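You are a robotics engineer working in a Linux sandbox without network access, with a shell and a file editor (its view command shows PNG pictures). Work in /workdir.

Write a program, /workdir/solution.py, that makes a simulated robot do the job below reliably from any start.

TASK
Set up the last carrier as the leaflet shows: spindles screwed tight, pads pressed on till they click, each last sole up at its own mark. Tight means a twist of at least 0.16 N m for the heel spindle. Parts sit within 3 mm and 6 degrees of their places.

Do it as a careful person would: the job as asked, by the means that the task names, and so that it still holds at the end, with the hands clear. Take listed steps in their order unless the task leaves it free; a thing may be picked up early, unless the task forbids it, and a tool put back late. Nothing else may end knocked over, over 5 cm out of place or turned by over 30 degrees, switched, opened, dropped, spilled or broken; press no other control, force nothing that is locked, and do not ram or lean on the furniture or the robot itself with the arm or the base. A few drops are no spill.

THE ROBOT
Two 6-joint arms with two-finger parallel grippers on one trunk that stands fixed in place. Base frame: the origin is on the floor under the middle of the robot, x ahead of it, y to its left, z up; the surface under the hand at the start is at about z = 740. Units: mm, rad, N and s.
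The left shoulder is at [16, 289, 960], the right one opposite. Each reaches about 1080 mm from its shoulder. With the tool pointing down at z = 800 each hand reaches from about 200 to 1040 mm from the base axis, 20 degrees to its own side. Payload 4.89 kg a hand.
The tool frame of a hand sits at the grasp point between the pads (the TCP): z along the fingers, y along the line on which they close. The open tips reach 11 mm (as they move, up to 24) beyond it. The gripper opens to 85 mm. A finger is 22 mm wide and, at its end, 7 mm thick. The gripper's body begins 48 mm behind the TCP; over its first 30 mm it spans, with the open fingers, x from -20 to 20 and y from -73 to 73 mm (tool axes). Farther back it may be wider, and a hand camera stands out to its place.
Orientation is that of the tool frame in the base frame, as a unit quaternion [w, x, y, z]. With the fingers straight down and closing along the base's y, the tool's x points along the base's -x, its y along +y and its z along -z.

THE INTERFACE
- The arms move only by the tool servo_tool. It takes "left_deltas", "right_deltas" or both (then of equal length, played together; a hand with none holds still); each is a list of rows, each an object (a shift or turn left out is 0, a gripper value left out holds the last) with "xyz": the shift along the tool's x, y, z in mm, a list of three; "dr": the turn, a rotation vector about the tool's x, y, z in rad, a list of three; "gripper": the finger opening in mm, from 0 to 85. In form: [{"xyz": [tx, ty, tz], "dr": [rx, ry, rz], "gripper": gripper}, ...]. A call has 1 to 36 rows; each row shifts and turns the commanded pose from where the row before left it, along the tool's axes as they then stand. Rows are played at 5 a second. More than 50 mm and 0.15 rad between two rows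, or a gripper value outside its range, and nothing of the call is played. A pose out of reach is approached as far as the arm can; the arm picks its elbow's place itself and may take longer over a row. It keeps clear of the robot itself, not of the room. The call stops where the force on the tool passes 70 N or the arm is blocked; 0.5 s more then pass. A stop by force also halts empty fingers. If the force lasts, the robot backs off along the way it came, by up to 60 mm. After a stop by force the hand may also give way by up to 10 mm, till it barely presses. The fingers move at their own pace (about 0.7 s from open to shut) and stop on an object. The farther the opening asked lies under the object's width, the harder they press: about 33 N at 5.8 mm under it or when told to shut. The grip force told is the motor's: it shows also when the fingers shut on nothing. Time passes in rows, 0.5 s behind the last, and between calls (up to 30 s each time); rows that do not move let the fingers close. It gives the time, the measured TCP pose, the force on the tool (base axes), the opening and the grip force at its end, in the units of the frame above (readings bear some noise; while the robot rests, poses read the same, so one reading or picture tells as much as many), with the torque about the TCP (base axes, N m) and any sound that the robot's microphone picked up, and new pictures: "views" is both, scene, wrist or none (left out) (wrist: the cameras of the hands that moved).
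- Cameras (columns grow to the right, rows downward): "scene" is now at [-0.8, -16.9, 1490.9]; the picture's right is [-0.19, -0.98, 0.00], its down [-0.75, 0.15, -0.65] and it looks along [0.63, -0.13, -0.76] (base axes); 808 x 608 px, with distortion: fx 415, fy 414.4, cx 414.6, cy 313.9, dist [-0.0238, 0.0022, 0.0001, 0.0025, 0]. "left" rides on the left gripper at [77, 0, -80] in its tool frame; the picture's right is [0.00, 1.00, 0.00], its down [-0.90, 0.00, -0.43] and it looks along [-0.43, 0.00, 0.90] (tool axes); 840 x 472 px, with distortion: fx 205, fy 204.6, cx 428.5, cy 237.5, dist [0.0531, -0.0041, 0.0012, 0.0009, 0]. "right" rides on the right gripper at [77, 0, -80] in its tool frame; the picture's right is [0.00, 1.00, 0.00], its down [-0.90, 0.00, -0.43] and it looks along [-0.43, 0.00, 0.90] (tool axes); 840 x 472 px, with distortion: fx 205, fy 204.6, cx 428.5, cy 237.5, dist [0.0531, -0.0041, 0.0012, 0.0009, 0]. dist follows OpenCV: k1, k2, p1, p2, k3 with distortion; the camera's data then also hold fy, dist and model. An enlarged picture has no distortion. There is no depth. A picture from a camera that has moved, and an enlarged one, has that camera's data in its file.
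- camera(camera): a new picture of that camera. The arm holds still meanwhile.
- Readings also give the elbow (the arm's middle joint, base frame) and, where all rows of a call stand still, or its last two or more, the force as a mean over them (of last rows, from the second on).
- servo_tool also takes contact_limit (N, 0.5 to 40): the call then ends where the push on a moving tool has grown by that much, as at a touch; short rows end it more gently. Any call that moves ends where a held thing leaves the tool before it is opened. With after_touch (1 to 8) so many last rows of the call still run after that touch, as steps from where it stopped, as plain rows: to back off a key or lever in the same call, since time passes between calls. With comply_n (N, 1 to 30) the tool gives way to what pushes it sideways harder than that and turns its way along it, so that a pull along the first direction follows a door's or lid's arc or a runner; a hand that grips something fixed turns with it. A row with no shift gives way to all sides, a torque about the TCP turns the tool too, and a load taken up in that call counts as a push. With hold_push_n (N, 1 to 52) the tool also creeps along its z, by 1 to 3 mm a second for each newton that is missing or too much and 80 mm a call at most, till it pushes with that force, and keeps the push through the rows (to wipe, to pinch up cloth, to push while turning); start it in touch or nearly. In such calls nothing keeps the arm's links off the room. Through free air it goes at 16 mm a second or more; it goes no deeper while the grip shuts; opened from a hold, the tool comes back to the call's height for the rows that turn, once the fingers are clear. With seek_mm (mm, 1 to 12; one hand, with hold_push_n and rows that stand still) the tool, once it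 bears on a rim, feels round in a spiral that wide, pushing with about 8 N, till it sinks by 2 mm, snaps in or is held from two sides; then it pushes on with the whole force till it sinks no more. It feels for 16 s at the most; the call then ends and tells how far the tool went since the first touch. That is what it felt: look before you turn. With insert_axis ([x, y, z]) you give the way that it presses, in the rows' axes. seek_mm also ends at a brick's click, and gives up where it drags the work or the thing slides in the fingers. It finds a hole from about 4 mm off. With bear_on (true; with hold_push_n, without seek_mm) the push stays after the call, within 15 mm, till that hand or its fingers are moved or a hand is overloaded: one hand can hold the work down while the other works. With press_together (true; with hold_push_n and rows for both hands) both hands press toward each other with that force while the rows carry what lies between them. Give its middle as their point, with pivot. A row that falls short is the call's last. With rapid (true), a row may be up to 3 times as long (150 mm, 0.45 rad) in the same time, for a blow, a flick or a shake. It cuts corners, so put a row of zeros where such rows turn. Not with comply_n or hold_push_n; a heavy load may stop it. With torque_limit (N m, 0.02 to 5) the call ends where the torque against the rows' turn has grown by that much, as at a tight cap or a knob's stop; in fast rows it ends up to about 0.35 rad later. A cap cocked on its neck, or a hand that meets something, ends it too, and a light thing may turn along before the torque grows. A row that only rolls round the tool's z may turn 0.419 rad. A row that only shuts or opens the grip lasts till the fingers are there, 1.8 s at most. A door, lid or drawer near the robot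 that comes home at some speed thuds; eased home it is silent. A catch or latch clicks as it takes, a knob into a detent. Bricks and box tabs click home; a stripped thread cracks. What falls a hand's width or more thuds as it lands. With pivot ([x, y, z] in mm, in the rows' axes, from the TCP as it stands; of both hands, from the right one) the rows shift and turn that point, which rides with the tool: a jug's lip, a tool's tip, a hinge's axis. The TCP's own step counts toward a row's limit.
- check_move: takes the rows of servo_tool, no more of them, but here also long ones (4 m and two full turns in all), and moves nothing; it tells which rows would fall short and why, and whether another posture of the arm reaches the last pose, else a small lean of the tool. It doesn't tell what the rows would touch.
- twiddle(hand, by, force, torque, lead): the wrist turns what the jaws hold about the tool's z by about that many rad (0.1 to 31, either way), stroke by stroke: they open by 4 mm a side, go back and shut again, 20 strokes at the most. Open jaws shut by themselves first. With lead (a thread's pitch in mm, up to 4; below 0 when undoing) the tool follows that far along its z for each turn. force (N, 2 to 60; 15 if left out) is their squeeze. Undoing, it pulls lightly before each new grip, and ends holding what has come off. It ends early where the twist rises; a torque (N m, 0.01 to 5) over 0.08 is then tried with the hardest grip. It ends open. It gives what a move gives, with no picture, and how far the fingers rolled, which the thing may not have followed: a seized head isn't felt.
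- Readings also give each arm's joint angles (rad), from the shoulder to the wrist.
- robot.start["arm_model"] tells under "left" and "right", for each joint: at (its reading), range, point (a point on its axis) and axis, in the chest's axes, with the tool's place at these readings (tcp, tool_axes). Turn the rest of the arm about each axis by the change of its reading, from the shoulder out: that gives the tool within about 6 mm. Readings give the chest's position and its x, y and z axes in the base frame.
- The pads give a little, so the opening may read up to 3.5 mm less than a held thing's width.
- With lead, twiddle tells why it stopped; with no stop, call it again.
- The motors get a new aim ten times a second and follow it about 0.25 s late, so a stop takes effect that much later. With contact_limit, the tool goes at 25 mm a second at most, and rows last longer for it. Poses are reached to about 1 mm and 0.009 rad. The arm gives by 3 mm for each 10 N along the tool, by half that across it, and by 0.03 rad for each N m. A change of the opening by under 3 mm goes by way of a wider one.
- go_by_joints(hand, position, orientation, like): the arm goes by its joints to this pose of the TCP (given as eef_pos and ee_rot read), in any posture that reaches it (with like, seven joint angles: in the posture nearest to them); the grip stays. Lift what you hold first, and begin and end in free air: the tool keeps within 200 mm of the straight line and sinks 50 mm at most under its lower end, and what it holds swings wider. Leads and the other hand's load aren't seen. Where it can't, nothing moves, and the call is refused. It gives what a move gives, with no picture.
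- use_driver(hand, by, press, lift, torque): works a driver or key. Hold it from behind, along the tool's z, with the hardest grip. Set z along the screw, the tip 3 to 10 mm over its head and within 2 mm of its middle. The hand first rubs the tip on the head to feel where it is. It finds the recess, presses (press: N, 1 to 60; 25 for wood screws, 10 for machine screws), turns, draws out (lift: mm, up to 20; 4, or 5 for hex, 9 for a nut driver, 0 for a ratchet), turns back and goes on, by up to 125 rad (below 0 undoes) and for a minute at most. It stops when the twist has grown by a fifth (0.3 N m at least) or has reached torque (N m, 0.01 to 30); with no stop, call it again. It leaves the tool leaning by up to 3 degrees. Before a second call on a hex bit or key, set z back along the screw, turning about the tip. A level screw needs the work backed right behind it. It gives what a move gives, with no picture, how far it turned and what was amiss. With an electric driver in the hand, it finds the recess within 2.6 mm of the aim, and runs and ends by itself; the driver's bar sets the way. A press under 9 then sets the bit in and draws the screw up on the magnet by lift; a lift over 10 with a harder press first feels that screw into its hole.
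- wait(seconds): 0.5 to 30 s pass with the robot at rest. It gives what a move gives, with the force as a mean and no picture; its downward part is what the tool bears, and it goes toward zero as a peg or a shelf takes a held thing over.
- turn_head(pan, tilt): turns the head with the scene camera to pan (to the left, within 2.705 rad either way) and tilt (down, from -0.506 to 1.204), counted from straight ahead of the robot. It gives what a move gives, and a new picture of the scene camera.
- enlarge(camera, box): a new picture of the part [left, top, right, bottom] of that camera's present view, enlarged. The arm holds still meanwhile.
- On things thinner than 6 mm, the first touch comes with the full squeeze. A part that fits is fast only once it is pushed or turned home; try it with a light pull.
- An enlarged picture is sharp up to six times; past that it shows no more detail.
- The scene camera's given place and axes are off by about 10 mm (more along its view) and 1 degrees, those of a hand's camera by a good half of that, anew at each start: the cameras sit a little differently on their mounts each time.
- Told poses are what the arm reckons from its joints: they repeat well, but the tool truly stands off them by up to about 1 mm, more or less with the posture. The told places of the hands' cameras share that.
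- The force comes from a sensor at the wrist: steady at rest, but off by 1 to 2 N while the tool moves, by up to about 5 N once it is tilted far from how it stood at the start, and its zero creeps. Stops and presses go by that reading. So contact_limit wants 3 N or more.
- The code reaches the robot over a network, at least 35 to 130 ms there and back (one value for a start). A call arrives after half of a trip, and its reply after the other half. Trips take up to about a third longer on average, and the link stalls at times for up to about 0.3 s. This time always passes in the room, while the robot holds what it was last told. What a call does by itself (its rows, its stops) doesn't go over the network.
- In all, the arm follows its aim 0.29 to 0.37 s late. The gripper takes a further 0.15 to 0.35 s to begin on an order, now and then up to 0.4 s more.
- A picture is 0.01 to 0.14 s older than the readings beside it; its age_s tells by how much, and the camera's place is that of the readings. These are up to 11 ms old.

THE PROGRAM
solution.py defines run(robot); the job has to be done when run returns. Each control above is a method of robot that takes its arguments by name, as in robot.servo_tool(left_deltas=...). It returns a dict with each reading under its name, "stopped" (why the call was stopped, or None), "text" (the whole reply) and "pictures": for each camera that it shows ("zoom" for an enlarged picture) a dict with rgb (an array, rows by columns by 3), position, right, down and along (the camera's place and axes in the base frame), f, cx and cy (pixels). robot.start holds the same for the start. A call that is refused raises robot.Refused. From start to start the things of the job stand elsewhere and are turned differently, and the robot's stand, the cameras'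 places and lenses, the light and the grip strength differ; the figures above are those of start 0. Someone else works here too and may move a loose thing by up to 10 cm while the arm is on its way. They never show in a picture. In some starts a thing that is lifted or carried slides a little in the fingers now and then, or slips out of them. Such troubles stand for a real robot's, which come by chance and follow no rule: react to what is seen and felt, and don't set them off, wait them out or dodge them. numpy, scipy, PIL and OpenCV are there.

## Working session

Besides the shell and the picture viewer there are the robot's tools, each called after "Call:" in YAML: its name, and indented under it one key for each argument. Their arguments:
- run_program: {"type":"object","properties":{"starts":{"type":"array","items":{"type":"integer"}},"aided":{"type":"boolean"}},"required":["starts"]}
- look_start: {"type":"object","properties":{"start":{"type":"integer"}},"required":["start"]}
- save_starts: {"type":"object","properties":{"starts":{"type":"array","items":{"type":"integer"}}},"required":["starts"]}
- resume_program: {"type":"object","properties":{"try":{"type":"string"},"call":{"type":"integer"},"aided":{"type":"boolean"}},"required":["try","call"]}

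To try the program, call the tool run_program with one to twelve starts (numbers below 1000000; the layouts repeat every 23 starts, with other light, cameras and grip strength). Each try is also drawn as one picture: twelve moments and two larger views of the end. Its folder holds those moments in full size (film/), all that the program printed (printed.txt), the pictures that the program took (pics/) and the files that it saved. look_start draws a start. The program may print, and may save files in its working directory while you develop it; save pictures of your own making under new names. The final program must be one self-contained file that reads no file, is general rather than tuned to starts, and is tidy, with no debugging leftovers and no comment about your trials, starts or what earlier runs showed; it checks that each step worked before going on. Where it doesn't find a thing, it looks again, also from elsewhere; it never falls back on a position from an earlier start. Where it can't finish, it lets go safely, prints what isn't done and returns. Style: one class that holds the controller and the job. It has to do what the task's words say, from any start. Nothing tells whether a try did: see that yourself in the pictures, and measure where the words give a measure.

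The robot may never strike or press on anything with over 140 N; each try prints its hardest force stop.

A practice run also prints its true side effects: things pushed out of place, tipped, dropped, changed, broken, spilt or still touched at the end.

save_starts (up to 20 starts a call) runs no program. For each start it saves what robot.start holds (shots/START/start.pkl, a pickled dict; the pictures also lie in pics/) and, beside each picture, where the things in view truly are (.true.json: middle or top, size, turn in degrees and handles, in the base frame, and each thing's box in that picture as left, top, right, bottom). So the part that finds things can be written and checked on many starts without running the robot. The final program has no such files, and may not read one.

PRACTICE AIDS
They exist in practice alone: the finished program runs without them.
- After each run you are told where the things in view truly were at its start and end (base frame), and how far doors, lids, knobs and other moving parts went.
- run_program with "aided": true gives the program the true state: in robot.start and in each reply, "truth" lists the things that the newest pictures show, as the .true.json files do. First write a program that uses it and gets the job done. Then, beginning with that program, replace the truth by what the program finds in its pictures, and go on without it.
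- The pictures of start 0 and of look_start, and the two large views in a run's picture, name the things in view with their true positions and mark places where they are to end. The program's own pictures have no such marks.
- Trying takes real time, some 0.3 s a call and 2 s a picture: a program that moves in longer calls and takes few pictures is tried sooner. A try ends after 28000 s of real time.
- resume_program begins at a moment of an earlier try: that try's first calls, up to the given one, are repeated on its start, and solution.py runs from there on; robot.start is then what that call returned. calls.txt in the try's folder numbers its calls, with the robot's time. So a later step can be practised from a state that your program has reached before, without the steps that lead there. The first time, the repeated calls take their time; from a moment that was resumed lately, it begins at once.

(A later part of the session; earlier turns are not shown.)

```bash
cd /workdir && cat dev/d6.py dev/d5.py dev/wrap.py; ls runs/022_start2; grep -n EXP runs/022_start*/log.txt | cut -c1-230
```

```text
class Exp(Full):
    def save(self, name): self.log('SAVED', name, 'at call', Dev.count)
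    def truth_of(self, name, near):
        B = self.frame['left']; c = [(apply(inv(B), t['centre']), t) for t in self.truth if name in t['name']]
        p, t = min(c, key=lambda o: np.linalg.norm(o[0] - near)); return p.round(1), t['yaw'], t['tilt']
    def lasts(self):
        last = next(p for p in self.parts if p.kind == 'last' and p.placed); hand = last.hand
        # straightening from both sides
        for yaw in (0.1, -0.1):
            seat = last.seat; pin = apply(seat, last.thimble)
            last.seat = pose(rot(yaw * UP), pin) @ pose(p=-pin) @ seat
            self.straighten(last); last.seat = seat
            self.log('EXP askew', yaw); self.seat_last(last); self.log('EXP done', self.truth_of('last', seat[:3, 3]))
        spindle = self.placed_at('spindle', last.column, SPINDLE_ROW); seat = inv(spindle.pose) @ last.seat
        for dx, dy, pitch in ((0, 3, 0), (0, -3, 0), (2, 0, 0), (0, 5, 0), (-1.5, 1.5, 0), (0, 0, 0.05), (0, 0, -0.04)):
            grip = last.pose @ inv(last.in_hand)
            self.move(hand, shifted(grip, 50 * UP), grip=SOLE_OPENING); self.feel(hand, grip, 6); self.fingers(hand, last.width - 12)
            self.load[hand], last.placed, last.glimpse = last, False, None
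            self.feel(hand, shifted(self.tcp(hand), 60 * UP), 20, step=4)
            for k in range(3):
                T = self.line_up(hand, spindle, seat)
                self.log('EXP error', dx, dy, pitch, 'T', T[:3, 3])
                E = pose(rot(-pitch * EX), T[:3, 3] + [dx, dy, 0]) @ pose(p=-T[:3, 3]) @ T if k == 0 else T
                try: self.thread_on(hand, E); break
                except RuntimeError as e: self.log('EXP failed', e); self.free_hands()
            last.home = False; self.let_go(hand, spindle.pose @ seat)
            self.seat_last(last); self.log('EXP done', self.truth_of('last', last.seat[:3, 3]))
    def tags(self):
        tag = next(p for p in self.parts if p.kind == 'tag')
        hand, _ = self.fetch('tag', self.plate @ pose(p=SLOT + SLOT_TOP * UP)); self.put_back()
        hand, _ = self.fetch('post', self.plate @ pose(p=[52, POST_ROW, 0])); self.put_back()
        self.attempt(self.set_tag, self.check_tag)
    def work(self):
        try:
            self.prepare(); steps = self.steps()
            for i in (1, 5, 9): self.attempt(*steps[i][1:])
            self.tags()
            keep = [p for p in self.parts if p.kind == 'last' and p.column != -52]
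            for p in keep: p.placed = True
            self.attempt(*steps[13][1:])
            for p in keep: p.placed = False
            self.lasts()
        except Exception: print(traceback.format_exc()[-900:])
def run(robot):
    j = Exp(robot); t = time.time(); j.work(); print('clock', round(j.state['clock']), 'wall', round(time.time() - t))
class Full(Dev):
    done = 0
    def prepare(self):
        super().prepare(); self.save('0')
    def attempt(self, bring, finish):
        def guard(f):
            def g(*a):
                try: return f(*a)
                except Exception as e:
                    print(f'[step {self.done + 1} call {Dev.count}: {str(e)[:110]}]'); self.log('TROUBLE', traceback.format_exc()); raise
            return g
        self.take_stock = guard(partial(Dev.take_stock, self))
        try: super().attempt(guard(bring), guard(finish))
        finally: del self.take_stock
        self.done += 1; self.save(str(self.done))
    def search(self, part):
        self.log('SEARCH', part.kind, part.pose[:3, 3]); super().search(part); self.log('FOUND', part.pose[:3, 3], part.pose[:3, 2])
    def save(self, name):
        d = {k: v for k, v in vars(self).items() if k not in ('robot', 'state', 'mishaps', 'troubles', 'take_stock', 'last_view')}
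        pickle.dump((Dev.count, d), open(f'state_{name}.pkl', 'wb')); self.log('SAVED', name, 'at call', Dev.count)
    def withdraw(self):
        try:
            if not any(self.load.values()):
                for x in (-104, 104): self.view_from_above(np.array([x, 0, 60.]), 300, 420)
        except Exception as e: print('final views', e)
        super().withdraw()
def run(robot):
    j = Full(robot); t = time.time(); j.work(); print('clock', round(j.state['clock']), 'wall', round(time.time() - t))


import pickle, time, traceback
np.set_printoptions(precision=2, suppress=True, linewidth=170)
class Dev(LastCarrierJob):
    count = 0
    def log(self, *a):
        with open('log.txt', 'a') as f: print(f"{self.state['clock']:7.1f}", *a, file=f)
    def call(self, control, **kw):
        r = super().call(control, **kw); Dev.count += 1
        if r.get('truth'): self.truth = r['truth']
        if control == 'servo_tool':
            h = 'left' if 'left_deltas' in kw else 'right'; T = self.tcp(h)
            extra = [l[:200] for l in r['text'].split('\n') if not l.startswith(('left_', 'right_', 'chest', 'head', 'clock', 'truth')) and 'joints allow' not in l]
            import sys; who = [f.name for f in traceback.extract_stack()[:-1] if f.name not in ('servo', 'call')][-3:]
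            self.log(Dev.count, '/'.join(who), h[0], len(kw[h + '_deltas']), {k: v for k, v in kw.items() if 'deltas' not in k} or '', T[:3, 3], 'F', (np.array(r.get(h + '_mean force', r[h + '_contact_force'])) @ self.frame[h][:3, :3]).round(1), 'M', (np.array(r[h + '_moment']) @ self.frame[h][:3, :3]), 'w', r[h + '_opening'], r[h + '_gripper_force'], *extra)
        return r
    def feasible(self, hand, poses):
        ok = super().feasible(hand, poses); Dev.count += 1
        if not ok: self.log(Dev.count, 'INFEASIBLE', hand, len(poses), poses[-1][:3, 3])
        return ok
    def borne_out(self, part, view):
        m = apply(part.pose, part.middle); ok = super().borne_out(part, view); self.log(Dev.count, 'BORNE', part.kind, ok, m, apply(part.pose, part.middle), part.pose[:3, 2], f'{LastCarrierJob.fit(self, moved(part, part.pose), [self.last_view], RIGID, 2):.2f}'); return ok
    def look(self, camera, point=None, span=None):
        v = super().look(camera, point, span); who = '/'.join([f.name for f in traceback.extract_stack()[:-1]][-2:])
        d = {k: x for k, x in vars(v).items() if k != 'rgb'}; d['raw'] = cv2.imencode('.jpg', v.raw, [1, 97])[1]; d.update(who=who, point=point, gains=self.gains[camera], truth=getattr(self, 'truth', None), frame=self.frame[camera])
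        pickle.dump(d, open(f'view_{Dev.count:04d}.pkl', 'wb')); self.log(Dev.count, 'look', camera, who); v.n = Dev.count; self.last_view = v
        return v
    def fit(self, part, views, slack, reach=6., axes=None):
        T0 = part.pose; q = super().fit(part, views, slack, reach, axes); who = [f.name for f in traceback.extract_stack()[:-1]]
        if 'discover' not in who and who[-1] != 'sight_load':
            self.log('  fit', who[-1], part.kind, f'{q:.2f}', part.pose[:3, 3], 'moved', apply(part.pose, part.middle) - apply(T0, part.middle), rotvec(part.pose @ inv(T0)))
            self.fits.append((getattr(views[0], 'n', 0), who[-1], part.kind, part.colour, getattr(part, 'foot', None), part.pose, q)); pickle.dump(self.fits, open('fits.pkl', 'wb'))
        return q
    fits = []
    def sight_load(self, hand, views, *a, **k):
        q, T = super().sight_load(hand, views, *a, **k); part = self.load[hand]; start = part.in_hand
        self.log('  sight', traceback.extract_stack()[-2].name, part.kind, f'{q:.2f}', 'in tool', T[:3, 3], 'moved', apply(T, part.middle) - apply(start, part.middle), rotvec(T @ inv(start)))
        self.fits.append((getattr(views[0], 'n', 0), 'sight', part.kind, part.colour, getattr(part, 'foot', None), self.tcp(hand) @ T, q)); pickle.dump(self.fits, open('fits.pkl', 'wb'))
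        return q, T
    def save(self, name):
        d = {k: v for k, v in vars(self).items() if k not in ('robot', 'state')}
        pickle.dump((Dev.count, d), open(f'state_{name}.pkl', 'wb')); self.log('SAVED', name, 'at call', Dev.count); print(name, Dev.count, round(self.state['clock']), end='; ')
    def restore(self, path):
        Dev.count, d = pickle.load(open(path, 'rb')); vars(self).update(d)
        for p in self.parts:
            n = new_part(p.kind, p.pose, p.colour, getattr(p, 'foot', None)); vars(p).update({k: v for k, v in vars(n).items() if k not in ('placed', 'lost')})
calls.txt
film
film.png
fits.pkl
log.txt
pics
printed.txt
solution.py
view_0007.pkl
view_0012.pkl
view_0015.pkl
view_0018.pkl
view_0021.pkl
view_0026.pkl
view_0029.pkl
view_0032.pkl
view_0035.pkl
view_0040.pkl
view_0043.pkl
view_0046.pkl
view_0049.pkl
view_0052.pkl
view_0057.pkl
view_0060.pkl
view_0065.pkl
view_0073.pkl
view_0136.pkl
view_0139.pkl
view_0147.pkl
view_0155.pkl
view_0158.pkl
view_0166.pkl
view_0173.pkl
view_0176.pkl
view_0179.pkl
view_0187.pkl
view_0199.pkl
view_0207.pkl
view_0217.pkl
view_0220.pkl
view_0228.pkl
view_0296.pkl
view_0308.pkl
view_0311.pkl
view_0316.pkl
view_0326.pkl
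view_0327.pkl
view_0334.pkl
view_0335.pkl
view_0340.pkl
view_0392.pkl
view_0397.pkl
view_0398.pkl
view_0403.pkl
view_0452.pkl
view_0457.pkl
view_0458.pkl
view_0463.pkl
view_0477.pkl
view_0487.pkl
view_0497.pkl
view_0516.pkl
view_0526.pkl
view_0541.pkl
view_0544.pkl
view_0550.pkl
view_0560.pkl
view_0570.pkl
view_0580.pkl
view_0590.pkl
view_0605.pkl
view_0608.pkl
view_0614.pkl
view_0633.pkl
view_0643.pkl
view_0662.pkl
view_0672.pkl
view_0687.pkl
view_0690.pkl
view_0696.pkl
view_0709.pkl
view_0728.pkl
view_0741.pkl
view_0751.pkl
view_0775.pkl
view_0778.pkl
view_0784.pkl
view_0794.pkl
view_0804.pkl
view_0814.pkl
view_0833.pkl
runs/022_start11/log.txt:301:  548.6 EXP askew 0.1
runs/022_start11/log.txt:316:  566.1 EXP done (array([-52.1,  15.3,  77.3]), -45.0, 180)
runs/022_start11/log.txt:328:  584.5 EXP askew -0.1
runs/022_start11/log.txt:343:  602.4 EXP done (array([-52.1,  15.3,  77.3]), -45.0, 180)
runs/022_start11/log.txt:363:  632.3 EXP error 0 3 0 T [-52.43 -12.25 104.52]
runs/022_start11/log.txt:383:  665.9 EXP done (array([-52.8,  16. ,  77.3]), -45.0, 180)
runs/022_start11/log.txt:403:  696.2 EXP error 0 -3 0 T [-52.63 -14.26 104.89]
runs/022_start11/log.txt:423:  729.9 EXP done (array([-52.8,  14.6,  77.3]), -45.0, 180)
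runs/022_start11/log.txt:443:  760.2 EXP error 2 0 0 T [-52.55 -16.09 105.22]
runs/022_start11/log.txt:497:  834.8 EXP failed the last jams on its spindle
runs/022_start11/log.txt:516:  861.9 EXP error 2 0 0 T [-53.68 -17.7  101.86]
runs/022_start11/log.txt:533:  891.0 EXP done (array([-52.1,  15.3,  77.3]), -44.0, 180)
runs/022_start11/log.txt:554:  923.3 EXP error 0 5 0 T [-53.69 -18.92 103.17]
runs/022_start11/log.txt:580:  965.0 EXP done (array([-52.8,  16. ,  77.3]), -45.0, 180)
runs/022_start11/log.txt:601:  997.4 EXP error -1.5 1.5 0 T [-53.79 -20.76 104.79]
runs/022_start11/log.txt:618: 1027.2 EXP done (array([-53.5,  15.3,  77.3]), -44.0, 180)
runs/022_start11/log.txt:639: 1060.0 EXP error 0 0 0.05 T [-54.05 -22.3  105.66]
runs/022_start11/log.txt:706: 1150.8 EXP failed the last jams on its spindle
runs/022_start11/log.txt:725: 1178.9 EXP error 0 0 0.05 T [-51.22 -23.33 103.58]
runs/022_start5/log.txt:337:  623.6 EXP askew 0.1
runs/022_start5/log.txt:352:  641.5 EXP done (array([-51.7,  15.9,  77.3]), -45.0, 180)
runs/022_start5/log.txt:361:  655.8 EXP askew -0.1
runs/022_start5/log.txt:376:  673.7 EXP done (array([-50.3,  15.9,  77.3]), -46.0, 180)
runs/022_start5/log.txt:396:  705.2 EXP error 0 3 0 T [-51.54 -12.55 103.92]
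runs/022_start5/log.txt:422:  748.7 EXP done (array([-50.3,  15.9,  77.3]), -45.0, 180)
runs/022_start5/log.txt:442:  780.1 EXP error 0 -3 0 T [-51.84 -14.42 105.16]
runs/022_start5/log.txt:461:  813.9 EXP done (array([-51. ,  15.2,  77.3]), -46.0, 180)
runs/022_start5/log.txt:481:  845.2 EXP error 2 0 0 T [-52.15 -16.12 106.67]
runs/022_start5/log.txt:509:  891.2 EXP done (array([-50.3,  15.9,  77.3]), -45.0, 179)
runs/022_start5/log.txt:529:  922.9 EXP error 0 5 0 T [-52.17 -17.7  107.96]
runs/022_start5/log.txt:552:  962.0 EXP done (array([-50.3,  15.9,  77.3]), -46.0, 180)
runs/022_start5/log.txt:572:  994.5 EXP error -1.5 1.5 0 T [-52.49 -19.41 108.13]
runs/022_start5/log.txt:589: 1025.3 EXP done (array([-51. ,  15.2,  77.3]), -45.0, 180)
runs/022_start5/log.txt:609: 1057.5 EXP error 0 0 0.05 T [-52.43 -21.88 109.15]
runs/022_start5/log.txt:670: 1144.6 EXP failed the last jams on its spindle
runs/022_start5/log.txt:689: 1174.0 EXP error 0 0 0.05 T [-53.16 -24.19 105.59]
runs/022_start5/log.txt:712: 1212.1 EXP done (array([-50.3,  15.9,  77.3]), -46.0, 180)
runs/022_start5/log.txt:733: 1246.3 EXP error 0 0 -0.04 T [-53.87 -27.07 107.78]
runs/022_start5/log.txt:750: 1276.2 EXP done (array([-51.7,  14.5,  77.3]), -45.0, 180)
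runs/022_start6/log.txt:471:  868.4 EXP askew 0.1
runs/022_start6/log.txt:486:  887.6 EXP done (array([-51. ,  15.9,  77.5]), -45.0, 180)
runs/022_start6/log.txt:498:  907.5 EXP askew -0.1
runs/022_start6/log.txt:513:  927.0 EXP done (array([-52.4,  15.9,  77.5]), -44.0, 180)
runs/022_start6/log.txt:533:  959.8 EXP error 0 3 0 T [-51.56 -12.79 104.39]
runs/022_start6/log.txt:553:  996.4 EXP done (array([-50.3,  15.2,  77.5]), -45.0, 180)
runs/022_start6/log.txt:573: 1029.4 EXP error 0 -3 0 T [-52.09 -14.46 104.77]
runs/022_start6/log.txt:634: 1125.8 EXP failed the last jams on its spindle
runs/022_start6/log.txt:653: 1156.1 EXP error 0 -3 0 T [-52.65 -16.73 101.46]
runs/022_start6/log.txt:669: 1183.2 EXP done (array([-51. ,  15.9,  77.5]), -45.0, 180)
runs/022_start6/log.txt:690: 1218.8 EXP error 2 0 0 T [-53.22 -18.21 102.54]
runs/022_start6/log.txt:713: 1259.0 EXP done (array([-52.4,  15.9,  77.5]), -45.0, 180)
runs/022_start6/log.txt:734: 1294.3 EXP error 0 5 0 T [-53.36 -20.15 102.93]
runs/022_start6/log.txt:754: 1331.3 EXP done (array([-52.4,  15.9,  77.5]), -45.0, 180)
runs/022_start6/log.txt:775: 1366.7 EXP error -1.5 1.5 0 T [-53.84 -21.55 103.91]
runs/022_start6/log.txt:798: 1406.4 EXP done (array([-51. ,  15.9,  77.5]), -45.0, 180)
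runs/022_start6/log.txt:819: 1441.9 EXP error 0 0 0.05 T [-54.13 -22.75 105.47]
runs/022_start6/log.txt:864: 1509.2 EXP failed the last does not go on its spindle
runs/022_start6/log.txt:883: 1539.7 EXP error 0 0 0.05 T [-53.48 -23.23 103.61]
runs/022_start6/log.txt:935: 1626.1 EXP done (array([-51. ,  14.5,  77.5]), -45.0, 179)
runs/022_start6/log.txt:956: 1661.3 EXP error 0 0 -0.04 T [-53.61 -22.91 104.38]
runs/022_start6/log.txt:990: 1714.2 EXP done (array([-50.3,  15.2,  77.5]), -45.0, 179)
```

```bash
cd /workdir && ./lg 022_start2 308 560 '!look' m | cut -c1-220
```

```text
 fit <genexpr> tag 0.80 [0.64 -99.9 15.65] moved [0.61 -0.26 -0.35] [0 0 0]
 fit <genexpr> tag 0.48 [-0.43 -99.85 20.26] moved [-0.59 -0.59 -0.2] [0.03 -0.01 0]
 fit <genexpr> tag 0.45 [0.66 -99.94 19.78] moved [0.94 -0.49 -0.64] [0.02 0.02 0]
SAVED 4 at call 308
310 travel/move l 18 [-52.4 -12.1 153.8] F [0.5 -0.8 -0.3] M [0.1 0.1 0] w 85.0 0.1
 fit relocate spindle 0.76 [-52.35 -52.51 0] moved [-0.27 0.69 0] [0 0 0]
313 travel/move l 21 [-356.0 -656.3 356.4] F [1.3 -1.2 0.4] M [0.02 0.16 0] w 85.0 0.0
315 travel/move r 19 [426.1 23.9 121.3] F [0 -1 0.8] M [0.08 0.08 -0.01] w 85.3 0.1
 fit settle last 0.97 [410.08 5.53 19.35] moved [0.07 0.64 -0.24] [0.01 -0.01 0.01]
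317 approach/move r 6 [425.8 25.0 77.2] F [0.1 -0.6 1.2] M [0.13 0.1 0.02] w 85.3 0.1
318 pick/feel r 10 {7} [426.2 24.6 29.5] F [0.4 -0.4 1.5] M [0.08 0.13 0] w 85.3 0.0
319 pick/move r 3 [426.1 24.7 29.6] F [0.2 -0.4 1.2] M [0.14 0.1 0.02] w 85.3 0.0
320 take/fingers r 2 [425.3 25.3 30.6] F [-0.7 -0.3 2.7] M [0.15 0.22 -0.05] w 59.0 32.3
321 rise/move r 9 [425.6 24.4 79.7] F [0.4 -0.9 -4.3] M [0.34 0.1 0] w 58.0 32.7
323 travel/move r 17 [342.5 -27.0 234.0] F [0 -3 -4.6] M [0.2 -0.11 0.02] w 58.0 32.6
325 travel/move l 26 [293.8 -58.3 318.2] F [0.9 -1 -0.2] M [0.14 0.07 0.02] w 76.0 0.1
 sight measure_last last 0.78 in tool [21.35 15.9 12.71] moved [1.5 1.09 2.04] [0.03 0.03 -0.02]
 sight glimpse last 0.90 in tool [20.64 16.3 11.6] moved [-0.7 0.4 -1.11] [0 0 0]
328 pass_last/move l 6 [299.1 -56.4 277.1] F [0.8 -0.1 0] M [0.04 0.08 0.02] w 76.0 0.0
329 pass_last/feel l 9 {6} [304.6 -54.3 236.7] F [0.9 -0.6 0] M [0.08 0.12 0.03] w 76.0 0.1
330 pass_last/fingers l 2 [304.6 -54.3 236.9] F [1 -0.5 0.5] M [0.23 0.1 -0.04] w 64.4 33.2
331 pass_last/fingers r 2 [342.7 -26.8 234.4] F [0.1 -3 -1.1] M [0.13 0.05 0] w 70.9 0.0
332 pass_last/move r 8 [332.3 62.2 234.8] F [0 -3 0.5] M [0.07 0.03 0.03] w 70.9 0.0
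333 pass_last/fingers r 2 [332.2 62.3 234.8] F [0.1 -3.4 0.2] M [0.08 0.04 0.02] w 85.3 0.1
 sight measure_last last 0.80 in tool [-24.08 0.5 28.05] moved [-0.17 -0.03 0.41] [0 0 0]
 sight glimpse last 0.90 in tool [-23.85 0.38 26.82] moved [0.23 -0.11 -1.23] [0 0 0]
337 travel/move r 22 [1001.0 154.8 362.5] F [1.2 -1.1 0.2] M [0.16 0.11 -0.01] w 85.3 0.1
339 travel/move l 11 [-53.5 -11.4 186.0] F [0.5 -0.9 -0.1] M [0.06 0.11 0.01] w 64.4 33.0
 sight glimpse last 0.87 in tool [-23.62 0.24 26.93] moved [0.46 -0.26 -1.11] [0 0 0]
341 line_up/move l 3 [-51.8 -11.1 186.3] F [0.8 -0.4 0] M [0.01 0.16 0.02] w 64.4 32.7
342 line_up/feel l 7 {6} [-52.8 -10.8 151.8] F [0.2 -0.8 0.1] M [0.06 0.03 0.01] w 64.4 33.2
343 thread_on/move l 3 [-52.3 -11.4 149.7] F [0.9 -0.7 0.5] M [0.01 0.13 0.01] w 64.4 33.3
344 thread_on/force l 3 [-52.3 -11.4 149.8] F [1.1 -0.7 0.8] M [-0.01 0.13 0.01] w 64.4 32.6
345 thread_on/feel l 18 {3.5} [-52.6 -10.2 141.9] F [1.1 1.9 0.5] M [0.04 0.2 0.03] w 64.4 32.8 TOUCH13 
346 thread_on/force l 3 [-52.8 -10.4 141.8] F [0.7 1.6 0.4] M [0.09 0.2 -0.01] w 64.4 33.1
347 thread_on/move l 3 [-53.0 -10.0 141.6] F [-1.2 0.1 0] M [-0.06 0.08 -0.01] w 64.4 32.8
348 thread_on/feel l 10 {3.8} [-52.5 -8.7 140.0] F [-0.3 2.5 0.4] M [0.11 0.2 -0.04] w 64.1 33.2 TOUCH6 
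349 thread_on/force l 3 [-52.5 -8.7 140.0] F [-0.6 2.4 0.4] M [0.09 0.18 -0.04] w 64.1 32.0
350 thread_on/move l 3 [-52.8 -8.7 140.0] F [-1.1 2.4 0.6] M [0.08 0.32 -0.07] w 64.1 32.2
351 thread_on/feel l 8 {4.0} [-53.0 -7.1 138.6] F [1.4 3.2 0.6] M [0.25 0.15 0.05] w 64.1 32.1 TOUCH6 
352 thread_on/force l 3 [-53.0 -7.7 139.0] F [0.1 4 0.1] M [0.26 0.19 -0.02] w 64.1 32.7
353 thread_on/move l 3 [-52.8 -7.0 138.7] F [-0.5 3.2 0.6] M [0.19 0.2 -0.05] w 64.1 32.3
354 thread_on/feel l 7 {4.2} [-53.0 -5.8 137.4] F [0.2 3.2 0.4] M [0.11 0.23 -0.03] w 64.1 32.8 TOUCH6 
355 thread_on/force l 3 [-52.9 -6.3 137.8] F [0 3.8 0.6] M [0.23 0.15 -0.06] w 64.1 33.0
356 thread_on/move l 3 [-53.0 -5.7 137.4] F [-0.3 2.1 0.9] M [0.01 0.15 -0.03] w 64.1 32.2
357 thread_on/feel l 6 {4.5} [-53.1 -4.3 136.2] F [0.4 4.5 1] M [0.13 0.1 -0.01] w 64.1 32.4 TOUCH5 
358 thread_on/force l 3 [-53.0 -4.7 136.5] F [-0.1 5 0.7] M [0.21 0.16 -0.03] w 64.1 32.5
359 thread_on/move l 3 [-53.1 -4.3 136.1] F [1.3 3.2 0.8] M [0.09 0.11 0.03] w 64.1 32.8
360 thread_on/feel l 4 {4.8} [-53.2 -2.9 134.7] F [1 5.2 -0.2] M [0.16 0.15 0.03] w 64.1 32.7 TOUCH4 
361 press/feel l 18 {7} [-53.3 -2.4 133.9] F [0.3 4.2 0.8] M [0.25 0.06 0] w 64.1 32.6 TOUCH4 
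362 push_home/force l 3 [-53.2 -3.5 134.8] F [0.9 5.6 0] M [0.16 0.06 0.04] w 64.1 32.5
363 push_home/move l 3 [-53.0 -2.9 134.4] F [0 2.2 -0.3] M [0.07 0.1 0.01] w 64.1 32.9
364 press/feel l 19 {9} [-52.9 -0.4 131.7] F [0 4.8 0.6] M [0.16 0.14 -0.04] w 64.1 32.9 TOUCH6 
365 push_home/force l 3 [-52.8 -1.3 132.8] F [0.8 5.9 0.4] M [0.23 0.02 0.03] w 64.1 32.4
366 push_home/move l 3 [-53.0 -0.9 132.6] F [0.9 2.7 0.3] M [0.13 0.06 0.05] w 64.1 32.8
367 press/feel l 18 {12} [-52.8 3.5 127.0] F [0.4 2.8 0.6] M [0.07 0.14 -0.02] w 64.1 32.6 TOUCH7 
368 push_home/force l 3 [-52.7 3.1 127.2] F [0.1 3.7 0.2] M [0.17 0.1 -0.02] w 64.1 32.9
369 push_home/move l 3 [-53.6 4.1 127.6] F [0.6 -0.4 0.1] M [-0.04 0.06 -0.02] w 64.1 32.5
370 press/feel l 16 {12} [-54.6 4.1 120.5] F [-0.6 -3.1 0.4] M [0.3 0.1 -0.1] w 64.1 32.8 TOUCH10 
371 push_home/force l 3 [-54.3 4.1 120.4] F [-1.3 -3.6 0.6] M [0.13 0.13 -0.05] w 64.1 32.3
372 push_home/move l 3 [-54.3 4.2 120.5] F [-1.3 -5.8 0.6] M [0.12 0.06 -0.06] w 64.1 32.7
373 press/feel l 12 {12} [-54.4 4.3 120.4] F [-0.2 -6.7 0.3] M [0.14 0.15 -0.01] w 64.1 32.8 TOUCH6 
374 push_home/force l 3 [-54.5 4.4 120.4] F [-0.4 -6.6 1.1] M [0.09 0.08 -0.04] w 64.1 32.6
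375 push_home/move l 3 [-54.5 4.1 120.4] F [0.1 -1.7 -0.1] M [0.01 0.07 0.01] w 64.1 32.5
376 press/feel l 13 {15} [-54.8 4 120.0] F [0.7 -0.7 -0.3] M [0.02 0.19 -0.01] w 64.1 33.1 TOUCH7 
377 push_home/force l 3 [-54.8 4 120.0] F [0.7 -0.9 0.6] M [-0.01 0.21 0] w 64.1 32.1
378 push_home/move l 3 [-54.5 3.9 120.0] F [0.1 2.6 0.2] M [0.04 0.23 -0.03] w 64.1 32.6
379 press/feel l 12 {15} [-54.3 3.7 119.7] F [0.8 -0.1 1.1] M [0.13 0.11 0] w 64.1 32.8 TOUCH6 
380 push_home/force l 3 [-54.5 3.6 119.8] F [0.5 2.4 0.6] M [0.13 0.25 -0.07] w 64.1 33.0
381 push_home/move l 3 [-54.6 2.8 120.5] F [-0.3 5.4 0] M [0.18 0.17 -0.07] w 64.1 33.3
382 press/feel l 13 {15} [-54.6 3.2 119.8] F [1.5 4.4 0] M [0.07 0.13 0.03] w 64.1 33.2 TOUCH8 
383 push_home/force l 3 [-54.3 2.9 120.0] F [0.7 5.9 0.8] M [0.14 0.2 0] w 64.1 32.3
384 push_home/move l 3 [-54.4 3.1 119.9] F [0.8 1.6 0.2] M [0.06 0.18 -0.01] w 64.1 33.0
385 press/feel l 12 {15} [-54.5 3.3 119.7] F [0.5 -1.1 0.2] M [0.11 0.11 0.01] w 64.1 33.0 TOUCH6 
386 push_home/force l 3 [-54.6 3.2 119.7] F [0.6 -0.9 -0.2] M [0.12 0.12 0.02] w 64.1 33.2
387 push_home/move l 3 [-54.6 3.4 119.8] F [0.2 -4.8 -0.4] M [0.12 0.05 -0.01] w 64.1 32.9
TROUBLE Traceback (most recent call last):
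388 free_hands/fingers l 2 [-54.5 3.4 119.8] F [0 -4.7 -0.2] M [0.09 0.09 -0.02] w 64.1 32.8
389 take_stock/free_hands l 16 {15} [-54.5 5.1 200.2] F [1.1 0.1 0.4] M [-0.07 0.16 0.02] w 64.1 32.5
391 travel/move l 3 [-52.8 -11.3 185.1] F [1.1 -0.7 0.3] M [-0.04 0.14 0.01] w 64.1 32.8
 sight glimpse last 0.27 in tool [-24.74 0.12 28.85] moved [-0.65 -0.38 0.8] [0 0 0]
394 travel/move l 11 [305.7 -55.5 240.2] F [1.5 -0.8 -4] M [0.03 0.13 0.02] w 64.1 32.4
396 travel/move r 22 [331.2 61.9 233.7] F [0.5 -2.6 0.5] M [0.13 0.04 -0.14] w 85.3 0.1
 sight measure_last last 0.68 in tool [-20.02 1.14 30.21] moved [4.26 0.64 2.11] [0 0.22 -0.01]
 sight measure_last last 0.68 in tool [-20.02 1.14 30.22] moved [4.25 0.64 2.13] [0 0.22 -0.01]
 sight glimpse last 0.58 in tool [-18.82 0.19 28.87] moved [1.21 -0.95 -1.35] [0 0 0]
400 travel/move r 22 [1001.9 156.2 358.9] F [1.6 -1 0.6] M [0.11 0.14 -0.02] w 85.3 0.1
402 travel/move l 11 [-52.3 -14.5 180.7] F [0.4 -0.8 -5.2] M [-0.02 0.01 0.01] w 64.1 33.1
 sight glimpse last 0.57 in tool [-18.21 0.46 29.11] moved [1.81 -0.68 -1.11] [0 0 0]
404 line_up/move l 3 [-52.1 -12.7 180.8] F [0.7 -0.4 -5.4] M [0.09 0.08 0.03] w 64.1 33.0
405 line_up/feel l 7 {6} [-51.9 -13.3 149.3] F [1.4 -1 -4] M [0.04 0.18 0.09] w 64.1 33.4
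406 thread_on/move l 3 [-51.9 -13.1 145.6] F [0.6 -0.9 -5.2] M [0.07 0.04 0.03] w 64.1 32.7
407 thread_on/force l 3 [-51.9 -13.1 145.7] F [0.2 -0.7 -5] M [0.06 0.02 0.01] w 64.1 32.4
408 thread_on/feel l 17 {3.5} [-52.3 -12.5 140.0] F [0.6 -1.2 -4.7] M [0.11 0.06 0.05] w 64.1 33.0 TOUCH9 
409 thread_on/move l 4 [-52.4 -14.3 144.1] F [0.9 -0.7 -5.6] M [0.06 0.07 0.03] w 64.1 32.7
410 thread_on/feel l 16 {3.8} [-52 -13.8 139.8] F [0.6 -1.1 -4.7] M [0.08 0.04 0.04] w 64.1 32.8 TOUCH8 
411 thread_on/move l 4 [-50.5 -13.3 144.0] F [0.8 -1.1 -5.1] M [0.13 0.08 0.02] w 64.1 32.9
412 thread_on/feel l 16 {4.0} [-50.5 -13.3 139.1] F [1.1 -0.7 -5.9] M [0.09 0.14 0.05] w 64.1 32.7 TOUCH9 
413 thread_on/force l 3 [-50.7 -13.1 139.4] F [1.1 -0.7 -5.9] M [0.09 0.12 0.06] w 64.1 32.4
414 thread_on/move l 3 [-50.4 -13.6 139.1] F [0.7 -0.9 -4.6] M [0.1 0.1 0.03] w 64.1 32.5
415 thread_on/feel l 11 {4.2} [-50.0 -13.3 138.1] F [0.4 -0.6 -4.3] M [0.12 -0.01 0] w 64.1 33.1 TOUCH5 
416 thread_on/force l 3 [-50.2 -13.2 138.2] F [0.3 -0.8 -5.2] M [0.06 0.04 0.01] w 64.1 33.0
417 thread_on/move l 3 [-49.7 -13.2 138.1] F [1.1 -0.5 -3.7] M [-0.01 0.19 0.08] w 64.1 32.6
418 thread_on/feel l 10 {4.5} [-50.2 -13.5 137.4] F [1.1 -1.7 -3.8] M [0.13 0.11 0.07] w 64.1 32.7 TOUCH5 
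419 thread_on/force l 3 [-50.2 -13.2 137.3] F [0.8 -1.3 -3.5] M [0.11 0.08 0.03] w 64.1 32.7
420 thread_on/move l 3 [-49.7 -13.8 137.9] F [0.3 -1.2 -5.2] M [0.11 0.01 0.02] w 64.1 33.1
421 thread_on/feel l 10 {4.8} [-50.1 -13.0 136.8] F [1.1 -0.6 -5] M [0.03 0.14 0.07] w 64.1 32.4 TOUCH5 
422 thread_on/force l 3 [-50.0 -13.9 137.0] F [0.9 -0.5 -4.6] M [0.01 0.17 0.04] w 64.1 32.8
423 thread_on/move l 3 [-49.5 -13.1 137.1] F [0.6 -0.5 -4] M [0.12 0.19 0.04] w 64.1 32.4
424 thread_on/feel l 9 {5.0} [-49.7 -12.8 135.7] F [0.8 -0.7 -4.6] M [0.18 0.06 0.05] w 64.1 33.2 TOUCH6 
425 thread_on/force l 3 [-49.9 -12.6 135.8] F [0.8 -1.2 -5.4] M [0.14 0.1 0.06] w 64.1 33.5
426 thread_on/move l 3 [-49.4 -13.1 135.7] F [1 -0.1 -3.5] M [0.04 0.22 0.06] w 64.1 33.3
427 thread_on/feel l 7 {5.2} [-49.4 -11.9 134.7] F [0.8 -0.8 -4.5] M [0.1 0.07 0.06] w 64.1 32.8 TOUCH5 
428 thread_on/force l 3 [-49.6 -12.6 134.9] F [0.3 0.9 -3] M [0.01 -0.01 0] w 64.1 32.7
429 thread_on/move l 3 [-49.2 -11.4 134.6] F [0.8 -1.1 -3.4] M [0.04 0.08 0.04] w 64.1 33.1
430 thread_on/feel l 6 {5.5} [-49.2 -11.2 134.5] F [0.9 0.2 -1.5] M [-0.11 0.13 0.07] w 64.1 32.9 TOUCH5 
431 thread_on/force l 3 [-49.1 -11.3 134.6] F [0.3 0.1 -2.1] M [0.03 0.08 0] w 64.1 32.4
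432 thread_on/move l 3 [-49.1 -11.3 134.6] F [0.2 -0.4 -2.8] M [0.01 0.05 0] w 64.1 33.4
433 thread_on/feel l 6 {5.8} [-49.1 -11.2 134.5] F [0.2 -0.5 -1.4] M [0.01 0.06 0] w 64.1 32.5 TOUCH5 
434 thread_on/force l 3 [-49.1 -11.2 134.5] F [0.7 -1.1 -1.5] M [0.01 0.08 0.02] w 64.1 32.7
435 thread_on/move l 3 [-49.2 -11.0 134.5] F [1 -0.8 -2.6] M [-0.08 0.14 0.06] w 64.1 32.6
436 thread_on/feel l 6 {6.0} [-49.2 -10.9 134.4] F [0.4 0.1 -1.8] M [0.04 0.17 0.03] w 64.1 33.2 TOUCH5 
437 thread_on/force l 3 [-49.3 -10.9 134.4] F [0.6 -0.2 -2.4] M [0.04 0.12 0.02] w 64.1 32.7
438 thread_on/move l 3 [-48.7 -11.4 134.6] F [0.5 0.4 -2.2] M [0.11 0.18 0.02] w 64.1 33.6
439 thread_on/feel l 6 {6.2} [-48.8 -11.2 134.5] F [0.9 -0.1 -0.6] M [-0.08 0.18 0.03] w 64.1 32.8 TOUCH5 
440 thread_on/force l 3 [-48.7 -11.1 134.7] F [1.1 -0.7 -1.9] M [-0.02 0.21 0.05] w 64.1 32.9
441 thread_on/move l 3 [-48.6 -11.5 134.9] F [-0.5 1 -2.2] M [0 0.17 -0.02] w 64.1 32.3
442 thread_on/feel l 7 {6.5} [-48.5 -10.9 134.5] F [0.4 1 -1.8] M [-0.01 0.12 -0.02] w 64.1 33.1 TOUCH6 
443 thread_on/force l 3 [-48.5 -11.0 134.6] F [0.7 0.2 -3] M [0.06 0.03 -0.02] w 64.1 33.1
444 thread_on/move l 3 [-48.5 -11.4 134.9] F [-0.4 -0.8 -3.1] M [0.06 0.05 -0.01] w 64.1 32.5
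445 thread_on/feel l 7 {6.8} [-48.5 -11.3 134.8] F [0.3 -0.4 -1.9] M [-0.01 0.08 0.01] w 64.1 32.8 TOUCH5 
446 thread_on/force l 3 [-48.5 -11.2 134.8] F [0.4 -0.8 -2.4] M [0.01 0.09 0.03] w 64.1 33.0
447 thread_on/move l 3 [-48.1 -11.6 135.0] F [0.2 0.7 -2.8] M [0.06 0.23 0.01] w 64.1 32.3
TROUBLE Traceback (most recent call last):
448 free_hands/fingers l 2 [-48.0 -11.7 135.0] F [0.3 1 -2.5] M [0.07 0.23 0.01] w 64.1 32.9
449 take_stock/free_hands l 16 {15} [-48.7 -11.4 213.1] F [0.6 -1 -6] M [0.16 0.07 -0.01] w 64.1 32.6
451 travel/move l 3 [-52.4 -13.5 182.4] F [0.7 -0.8 -5.2] M [0.09 0.13 0.03] w 64.1 32.1
 sight glimpse last 0.36 in tool [-19.96 0.51 27.12] moved [0.06 -0.62 -3.1] [0 0 0]
454 travel/move l 11 [304.7 -57.0 237.0] F [1.3 -1.5 -5.7] M [0.18 0.11 0.08] w 64.1 32.8
456 travel/move r 22 [331.5 62.6 233.7] F [0.3 -3.4 0.8] M [0.14 0.04 -0.02] w 85.3 0.0
 sight measure_last last 0.45 in tool [-15.8 -0.17 30.9] moved [4.31 -1.33 0.6] [0.03 0.13 -0.02]
 sight measure_last last 0.61 in tool [-14.57 4.65 31.45] moved [5.52 3.49 1.17] [0 0.16 -0.06]
 sight glimpse last 0.35 in tool [-14.31 4.43 31.09] moved [0.26 -0.22 -0.36] [0 0 0]
460 travel/move r 22 [1001.5 154.3 359.6] F [1.5 -1.6 0.8] M [0.1 0.13 -0.01] w 85.3 0.1
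462 travel/move l 11 [-49.4 -10.3 181.1] F [-0.3 -1.5 -5.4] M [0.21 0.06 0.06] w 64.1 33.4
 sight glimpse last 0.35 in tool [-13.65 4.56 31.06] moved [0.92 -0.08 -0.39] [0 0 0]
464 line_up/move l 3 [-49.9 -12.3 181.0] F [0.4 -0.6 -5.3] M [0.11 0.06 0.07] w 64.1 32.7
465 line_up/feel l 7 {6} [-49.0 -12.2 147.9] F [1 -1.4 -4.9] M [0.15 0.11 0.08] w 64.1 33.3
466 thread_on/move l 3 [-49.9 -12.4 144.4] F [1.4 -0.8 -5.1] M [0.11 0.24 0.16] w 64.1 32.6
467 thread_on/force l 3 [-49.9 -12.4 144.4] F [1.8 -1.1 -5.2] M [0.14 0.2 0.11] w 64.1 32.8
468 thread_on/feel l 17 {3.5} [-50.4 -12.1 127.0] F [0.1 -2 -5.1] M [0.03 -0.01 0.03] w 64.1 32.6
469 press/feel l 17 {7} [-50.4 -11.9 98.5] F [-1.4 -2 -5.6] M [-0.02 0.13 -0.03] w 64.1 32.7 TOUCH17 
470 let_go/fingers l 2 [-49.2 -11.4 98.4] F [0.2 -1.2 -1.2] M [0.15 0.05 0.02] w 76.3 0.1
471 rise/move l 6 [-49.4 -11.4 193.9] F [0.6 -1.3 -0.2] M [0.25 -0.02 0.01] w 76.3 0.0
472 press_on/move l 4 [-52.6 -79.4 193.6] F [1.1 -1.6 -0.6] M [0.18 0.14 0.07] w 0.0 26.5
473 press_on/feel l 31 {12} [-54.0 -79.5 153.8] F [0.1 -1.9 1.9] M [0.11 0.01 -0.02] w 0.0 26.6 TOUCH25 
474 rise/move l 3 [-53.1 -79.2 173.0] F [1 -1 0.2] M [0.18 0.13 0.07] w 0.0 26.4
475 press_on/fingers l 2 [-53.2 -79.2 173.0] F [1 -0.8 -0.4] M [0.18 0.08 0.05] w 60.1 0.0
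476 rise/move l 3 [-53.2 -79.2 173.0] F [0.9 -0.8 -0.6] M [0.18 0.12 0.05] w 60.1 0.1
 fit seen_at last 0.77 [-47.67 15.01 79.02] moved [5.26 -1.68 0] [0 0.01 -0.06]
 fit seen_at last 0.71 [-47.76 13.53 80.14] moved [5.16 -6.8 -5.2] [0.06 0.02 -0.06]
 fit seen_at last 0.14 [-49.66 21.2 98.65] moved [3.28 -1.23 4.03] [0.03 0 -0.05]
478 straighten/move l 4 [-45.6 -14.3 148.2] F [0.9 -0.1 -0.4] M [0.13 0.1 0.07] w 76.0 0.1
479 straighten/feel l 10 {6} [-45.8 -14.1 99.6] F [0.8 -1.6 0.7] M [0.18 0.08 0.04] w 76.0 0.0
480 straighten/force l 3 [-45.9 -14.1 99.7] F [1 -1.4 0.3] M [0.25 0.09 0.05] w 76.0 0.0
481 straighten/fingers l 2 [-46.7 -14.0 99.8] F [-0.8 -1.1 1.4] M [0.29 0.16 0.02] w 63.7 32.5
482 straighten/feel l 4 {20} [-46.4 -14.0 103.3] F [-2.2 -0.6 -6.9] M [0.09 0.2 -0.04] w 63.7 33.3
483 straighten/move l 6 [-49.4 -13.3 108.0] F [-0.2 -4.8 -7.2] M [0.01 0.1 0.03] w 63.7 33.1
484 press/feel l 7 {7} [-49.3 -13.2 99.4] F [1.3 -2.2 -1.5] M [0.18 0.17 0.14] w 63.7 33.2 TOUCH7 
485 let_go/fingers l 2 [-49.1 -11.7 99.5] F [0.8 -2 -0.1] M [0.17 0.03 0.03] w 76.0 0.1
486 rise/move l 5 [-49.5 -12.1 164.7] F [0.4 -1.1 -0.3] M [0.19 -0.01 0.01] w 76.0 0.0
 fit seen_at last 0.94 [-47.59 15.98 79.11] moved [5.34 -0.71 0.1] [0 0.01 -0.06]
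488 straighten/move l 3 [-45.8 -12.9 148.2] F [0.9 -0.9 0.4] M [0.12 0.08 0.08] w 76.0 0.0
489 straighten/feel l 10 {6} [-46.3 -12.6 99.3] F [1.6 -1 0] M [0.16 0.18 0.12] w 76.0 0.0
490 straighten/force l 3 [-46.3 -12.6 99.3] F [1.4 -1.1 -0.1] M [0.19 0.16 0.1] w 76.0 0.0
491 straighten/fingers l 2 [-46.8 -12.5 99.1] F [-0.6 -1 1.6] M [0.27 0.1 0] w 64.1 33.0
492 straighten/feel l 4 {20} [-46.8 -12.4 104.5] F [-0.2 -2.3 -6.3] M [0.11 0.06 -0.01] w 64.1 32.5
493 straighten/move l 6 [-49.2 -12.7 107.2] F [-1.6 -2.8 -6.4] M [0.16 0.18 -0.04] w 64.1 32.9
494 press/feel l 7 {7} [-49.7 -12 98.9] F [-0.1 -1.8 3] M [0.16 0.03 -0.04] w 64.1 33.1
495 let_go/fingers l 2 [-49.3 -12.3 96.6] F [0.5 -1.5 1.2] M [0.16 0.08 0.07] w 76.3 0.2
496 rise/move l 5 [-49.5 -12.1 163.6] F [0.6 -1.1 0.3] M [0.13 0.01 0.02] w 76.3 0.1
 fit seen_at last 0.93 [-47.81 16.12 79.48] moved [5.11 -0.57 0.46] [0 0.01 -0.06]
498 straighten/move l 3 [-45.6 -12.5 148.5] F [0.7 -1.5 -0.1] M [0.21 0.08 0.07] w 76.3 0.1
499 straighten/feel l 10 {6} [-45.6 -12.4 99.8] F [1 -0.7 0.1] M [0.13 0.1 0.06] w 76.3 0.1
500 straighten/force l 3 [-45.6 -12.4 99.8] F [1.1 -0.1 -0.1] M [0.04 0.11 0.06] w 76.3 0.0
501 straighten/fingers l 2 [-46.0 -12.3 100.4] F [-1 0.6 0.8] M [0.06 0.06 -0.05] w 64.4 32.9
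502 straighten/feel l 4 {20} [-45.8 -12.4 103.5] F [-2.2 -1.8 -6.8] M [0.2 0.17 -0.05] w 64.4 32.8
503 straighten/move l 7 [-49.2 -12.1 110.1] F [-0.4 -2.3 -6.1] M [0.06 0.1 -0.02] w 64.4 32.9
504 press/feel l 8 {7} [-49.5 -11.8 100.3] F [0.8 -2.8 -0.8] M [0.33 0.08 0.04] w 64.4 32.3 TOUCH8 
505 push_home/force l 3 [-49.5 -11.8 100.3] F [0.8 -2.4 -0.4] M [0.25 0.1 0.05] w 64.4 32.4
506 push_home/move l 3 [-49.2 -13.1 100.4] F [0.2 2.2 -2.2] M [0.29 0.13 0.02] w 64.4 32.5
507 press/feel l 4 {9} [-49.2 -13.0 100.2] F [0.6 0 0.1] M [0.27 0.04 0.04] w 64.4 32.5 TOUCH4 
508 push_home/force l 3 [-49.2 -13.1 100.2] F [0.8 2.9 -0.3] M [0.21 0.04 0.03] w 64.1 32.1
509 push_home/move l 3 [-49.1 -13.4 100.5] F [-0.7 6.5 -2.1] M [0.25 0.1 -0.01] w 64.1 32.4
510 press/feel l 4 {12} [-49.2 -13.2 100.1] F [1.5 4.6 -0.1] M [0.18 0.01 0.05] w 64.1 33.2 TOUCH4 
511 push_home/force l 3 [-49.1 -13.4 100.4] F [1.5 7.6 0.4] M [0.19 0.08 0.08] w 64.1 32.7
512 push_home/move l 3 [-49.2 -13.1 100.3] F [0.5 1.2 -2.6] M [0.11 0.05 0.04] w 64.1 33.2
513 press/feel l 4 {12} [-49.2 -13.1 100.0] F [2.2 1.2 8.8] M [0.29 0.02 0.09] w 64.1 32.8
514 let_go/fingers l 2 [-49.1 -13.0 100.1] F [1 -1.5 0.1] M [0.23 0.05 0.06] w 76.3 0.1
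515 rise/move l 5 [-49.5 -13.0 158.4] F [0.7 -1.4 -0.9] M [0.27 0.06 0.01] w 76.3 0.1
 fit seen_at last 0.96 [-47.96 15.16 79.17] moved [4.98 -1.54 0.17] [0 0 -0.06]
517 straighten/move l 3 [-46.7 -13.6 148.5] F [0.7 -0.8 -0.5] M [0.14 0.01 0.04] w 76.3 0.1
518 straighten/feel l 10 {6} [-46.5 -13.6 99.5] F [1.2 -0.6 0.1] M [0.12 0.13 0.1] w 76.3 0.1
519 straighten/force l 3 [-46.6 -13.6 99.5] F [1.2 -0.4 0.1] M [0.14 0.16 0.11] w 76.3 0.0
520 straighten/fingers l 2 [-47.5 -13.6 99.5] F [-1 -0.5 1.7] M [0.15 0.15 0.02] w 64.1 32.9
521 straighten/feel l 4 {20} [-47.6 -13.6 104.9] F [-0.5 -1.5 -7] M [0.23 0.11 0] w 64.1 33.1
522 straighten/move l 6 [-49.9 -12 107.8] F [-1.6 -2.1 -7] M [0.18 0.14 -0.06] w 64.1 33.0
523 press/feel l 7 {7} [-50.2 -12.1 99.3] F [-1.1 -1.6 3] M [0.18 0.2 -0.01] w 64.1 33.0
524 let_go/fingers l 2 [-50.2 -12.3 99.4] F [0.7 -0.7 -0.2] M [0.09 0.11 0.07] w 76.0 0.1
525 rise/move l 5 [-50.2 -11.9 161.0] F [0.7 -1.6 -0.3] M [0.21 0.03 0.02] w 76.0 0.1
 fit seen_at last 0.96 [-49.08 16.11 79.15] moved [3.85 -0.56 0.13] [0 0.02 -0.04]
527 straighten/move l 3 [-46.1 -12.0 148.7] F [0.7 -0.8 -0.2] M [0.18 0.02 0.04] w 76.0 0.1
528 straighten/feel l 10 {6} [-47.3 -12.9 98.4] F [1.4 -1.1 0.2] M [0.16 0.15 0.12] w 76.0 0.1
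529 straighten/force l 3 [-47.2 -12.8 98.3] F [1.2 -1.2 0] M [0.18 0.13 0.12] w 76.0 0.1
530 straighten/fingers l 2 [-47.7 -12.6 99.2] F [-0.6 -1 1.8] M [0.21 0.08 -0.02] w 63.7 32.9
531 straighten/feel l 4 {20} [-47.6 -12.8 103.5] F [-1.5 -1.2 -6.8] M [0.18 0.18 -0.04] w 63.7 33.2
532 straighten/move l 5 [-49.8 -13.0 107.1] F [-1.9 -2.2 -7.2] M [0.06 0.11 -0.1] w 63.7 33.4
533 press/feel l 7 {7} [-49.7 -12 98.7] F [0.3 -2.2 2.9] M [0.23 0.07 0.02] w 63.7 32.8
534 let_go/fingers l 2 [-49.9 -12.1 96.9] F [0.7 -1.1 1] M [0.16 0.03 0.02] w 76.0 0.1
TROUBLE Traceback (most recent call last):
535 free_hands/fingers l 2 [-49.9 -12.1 96.9] F [0.5 -0.6 -0.1] M [0.11 0.01 0] w 85.3 0.0
536 take_stock/free_hands l 16 {15} [-49.8 -12.3 177.3] F [0.5 -1.2 -0.9] M [0.28 0.05 0.02] w 85.3 0.0
538 travel/move l 21 [-353.5 -656.2 360.4] F [1 -1 0.6] M [0.03 0.04 -0.01] w 85.3 0.0
540 travel/move r 31 [-0.9 33.8 339.6] F [0.7 -1.6 0.1] M [0.17 0.16 -0.02] w 85.3 0.0
 fit follow_plate plate 0.89 [0.44 -0.52 0] moved [0.44 -0.52 0] [0 0 0]
543 travel/move r 5 [-53.9 66.3 258.4] F [0.7 -1.2 0.1] M [0.21 0.19 -0.02] w 85.3 0.0
 fit seen_at last 0.96 [-48.15 15.83 79.04] moved [4.76 -0.85 0.02] [0 0.02 -0.05]
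546 travel/move r 33 [1001.6 162.6 358.4] F [1.2 -1.6 0] M [0.12 0.16 -0.02] w 85.3 0.0
548 travel/move l 22 [-47.8 -13.4 157.0] F [0.9 -0.7 -0.2] M [0.06 -0.02 0] w 60.1 0.0
549 rise/move l 3 [-48.2 -13.5 163.3] F [0.7 -0.9 -0.3] M [0.13 0.07 0.04] w 60.1 0.1
 fit seen_at last 0.96 [-48.13 16.3 79.03] moved [4.8 -0.39 0.01] [-0.01 0.01 -0.05]
551 straighten/move l 3 [-46.0 -12.4 148.2] F [0.5 -0.8 -0.3] M [0.13 0.12 0.06] w 76.0 0.1
552 straighten/feel l 10 {6} [-46.2 -11.9 99.5] F [0.9 -0.6 0.4] M [0.12 0.08 0.08] w 76.0 0.0
553 straighten/force l 3 [-46.2 -11.9 99.4] F [1 -0.6 0.5] M [0.12 0.09 0.09] w 76.0 0.2
554 straighten/fingers l 2 [-46.5 -12.2 100.4] F [-0.5 -0.4 2] M [0.16 0.09 0] w 64.4 32.5
555 straighten/feel l 4 {20} [-46.6 -12.7 102.8] F [-2.9 -0.9 -6.6] M [0.11 0.13 -0.11] w 64.4 33.0
556 straighten/move l 7 [-48.8 -11.7 110.8] F [-0.3 -3.2 -7.4] M [0.18 0.17 0.03] w 64.4 32.6
557 press/feel l 9 {7} [-49.3 -11.5 100.0] F [0.7 -3.3 4.5] M [0.12 0.01 0.06] w 64.4 32.6
558 let_go/fingers l 2 [-49.2 -11.6 100.1] F [0.7 -0.5 -0.6] M [0.13 0.07 0.07] w 76.7 0.1
559 rise/move l 5 [-49.0 -11.7 160.8] F [0.7 -0.7 -0.3] M [0.13 0.05 0.03] w 76.7 0.1
 fit seen_at last 0.93 [-47.77 16.08 79.51] moved [5.15 -0.61 0.5] [0 0.01 -0.06]
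```

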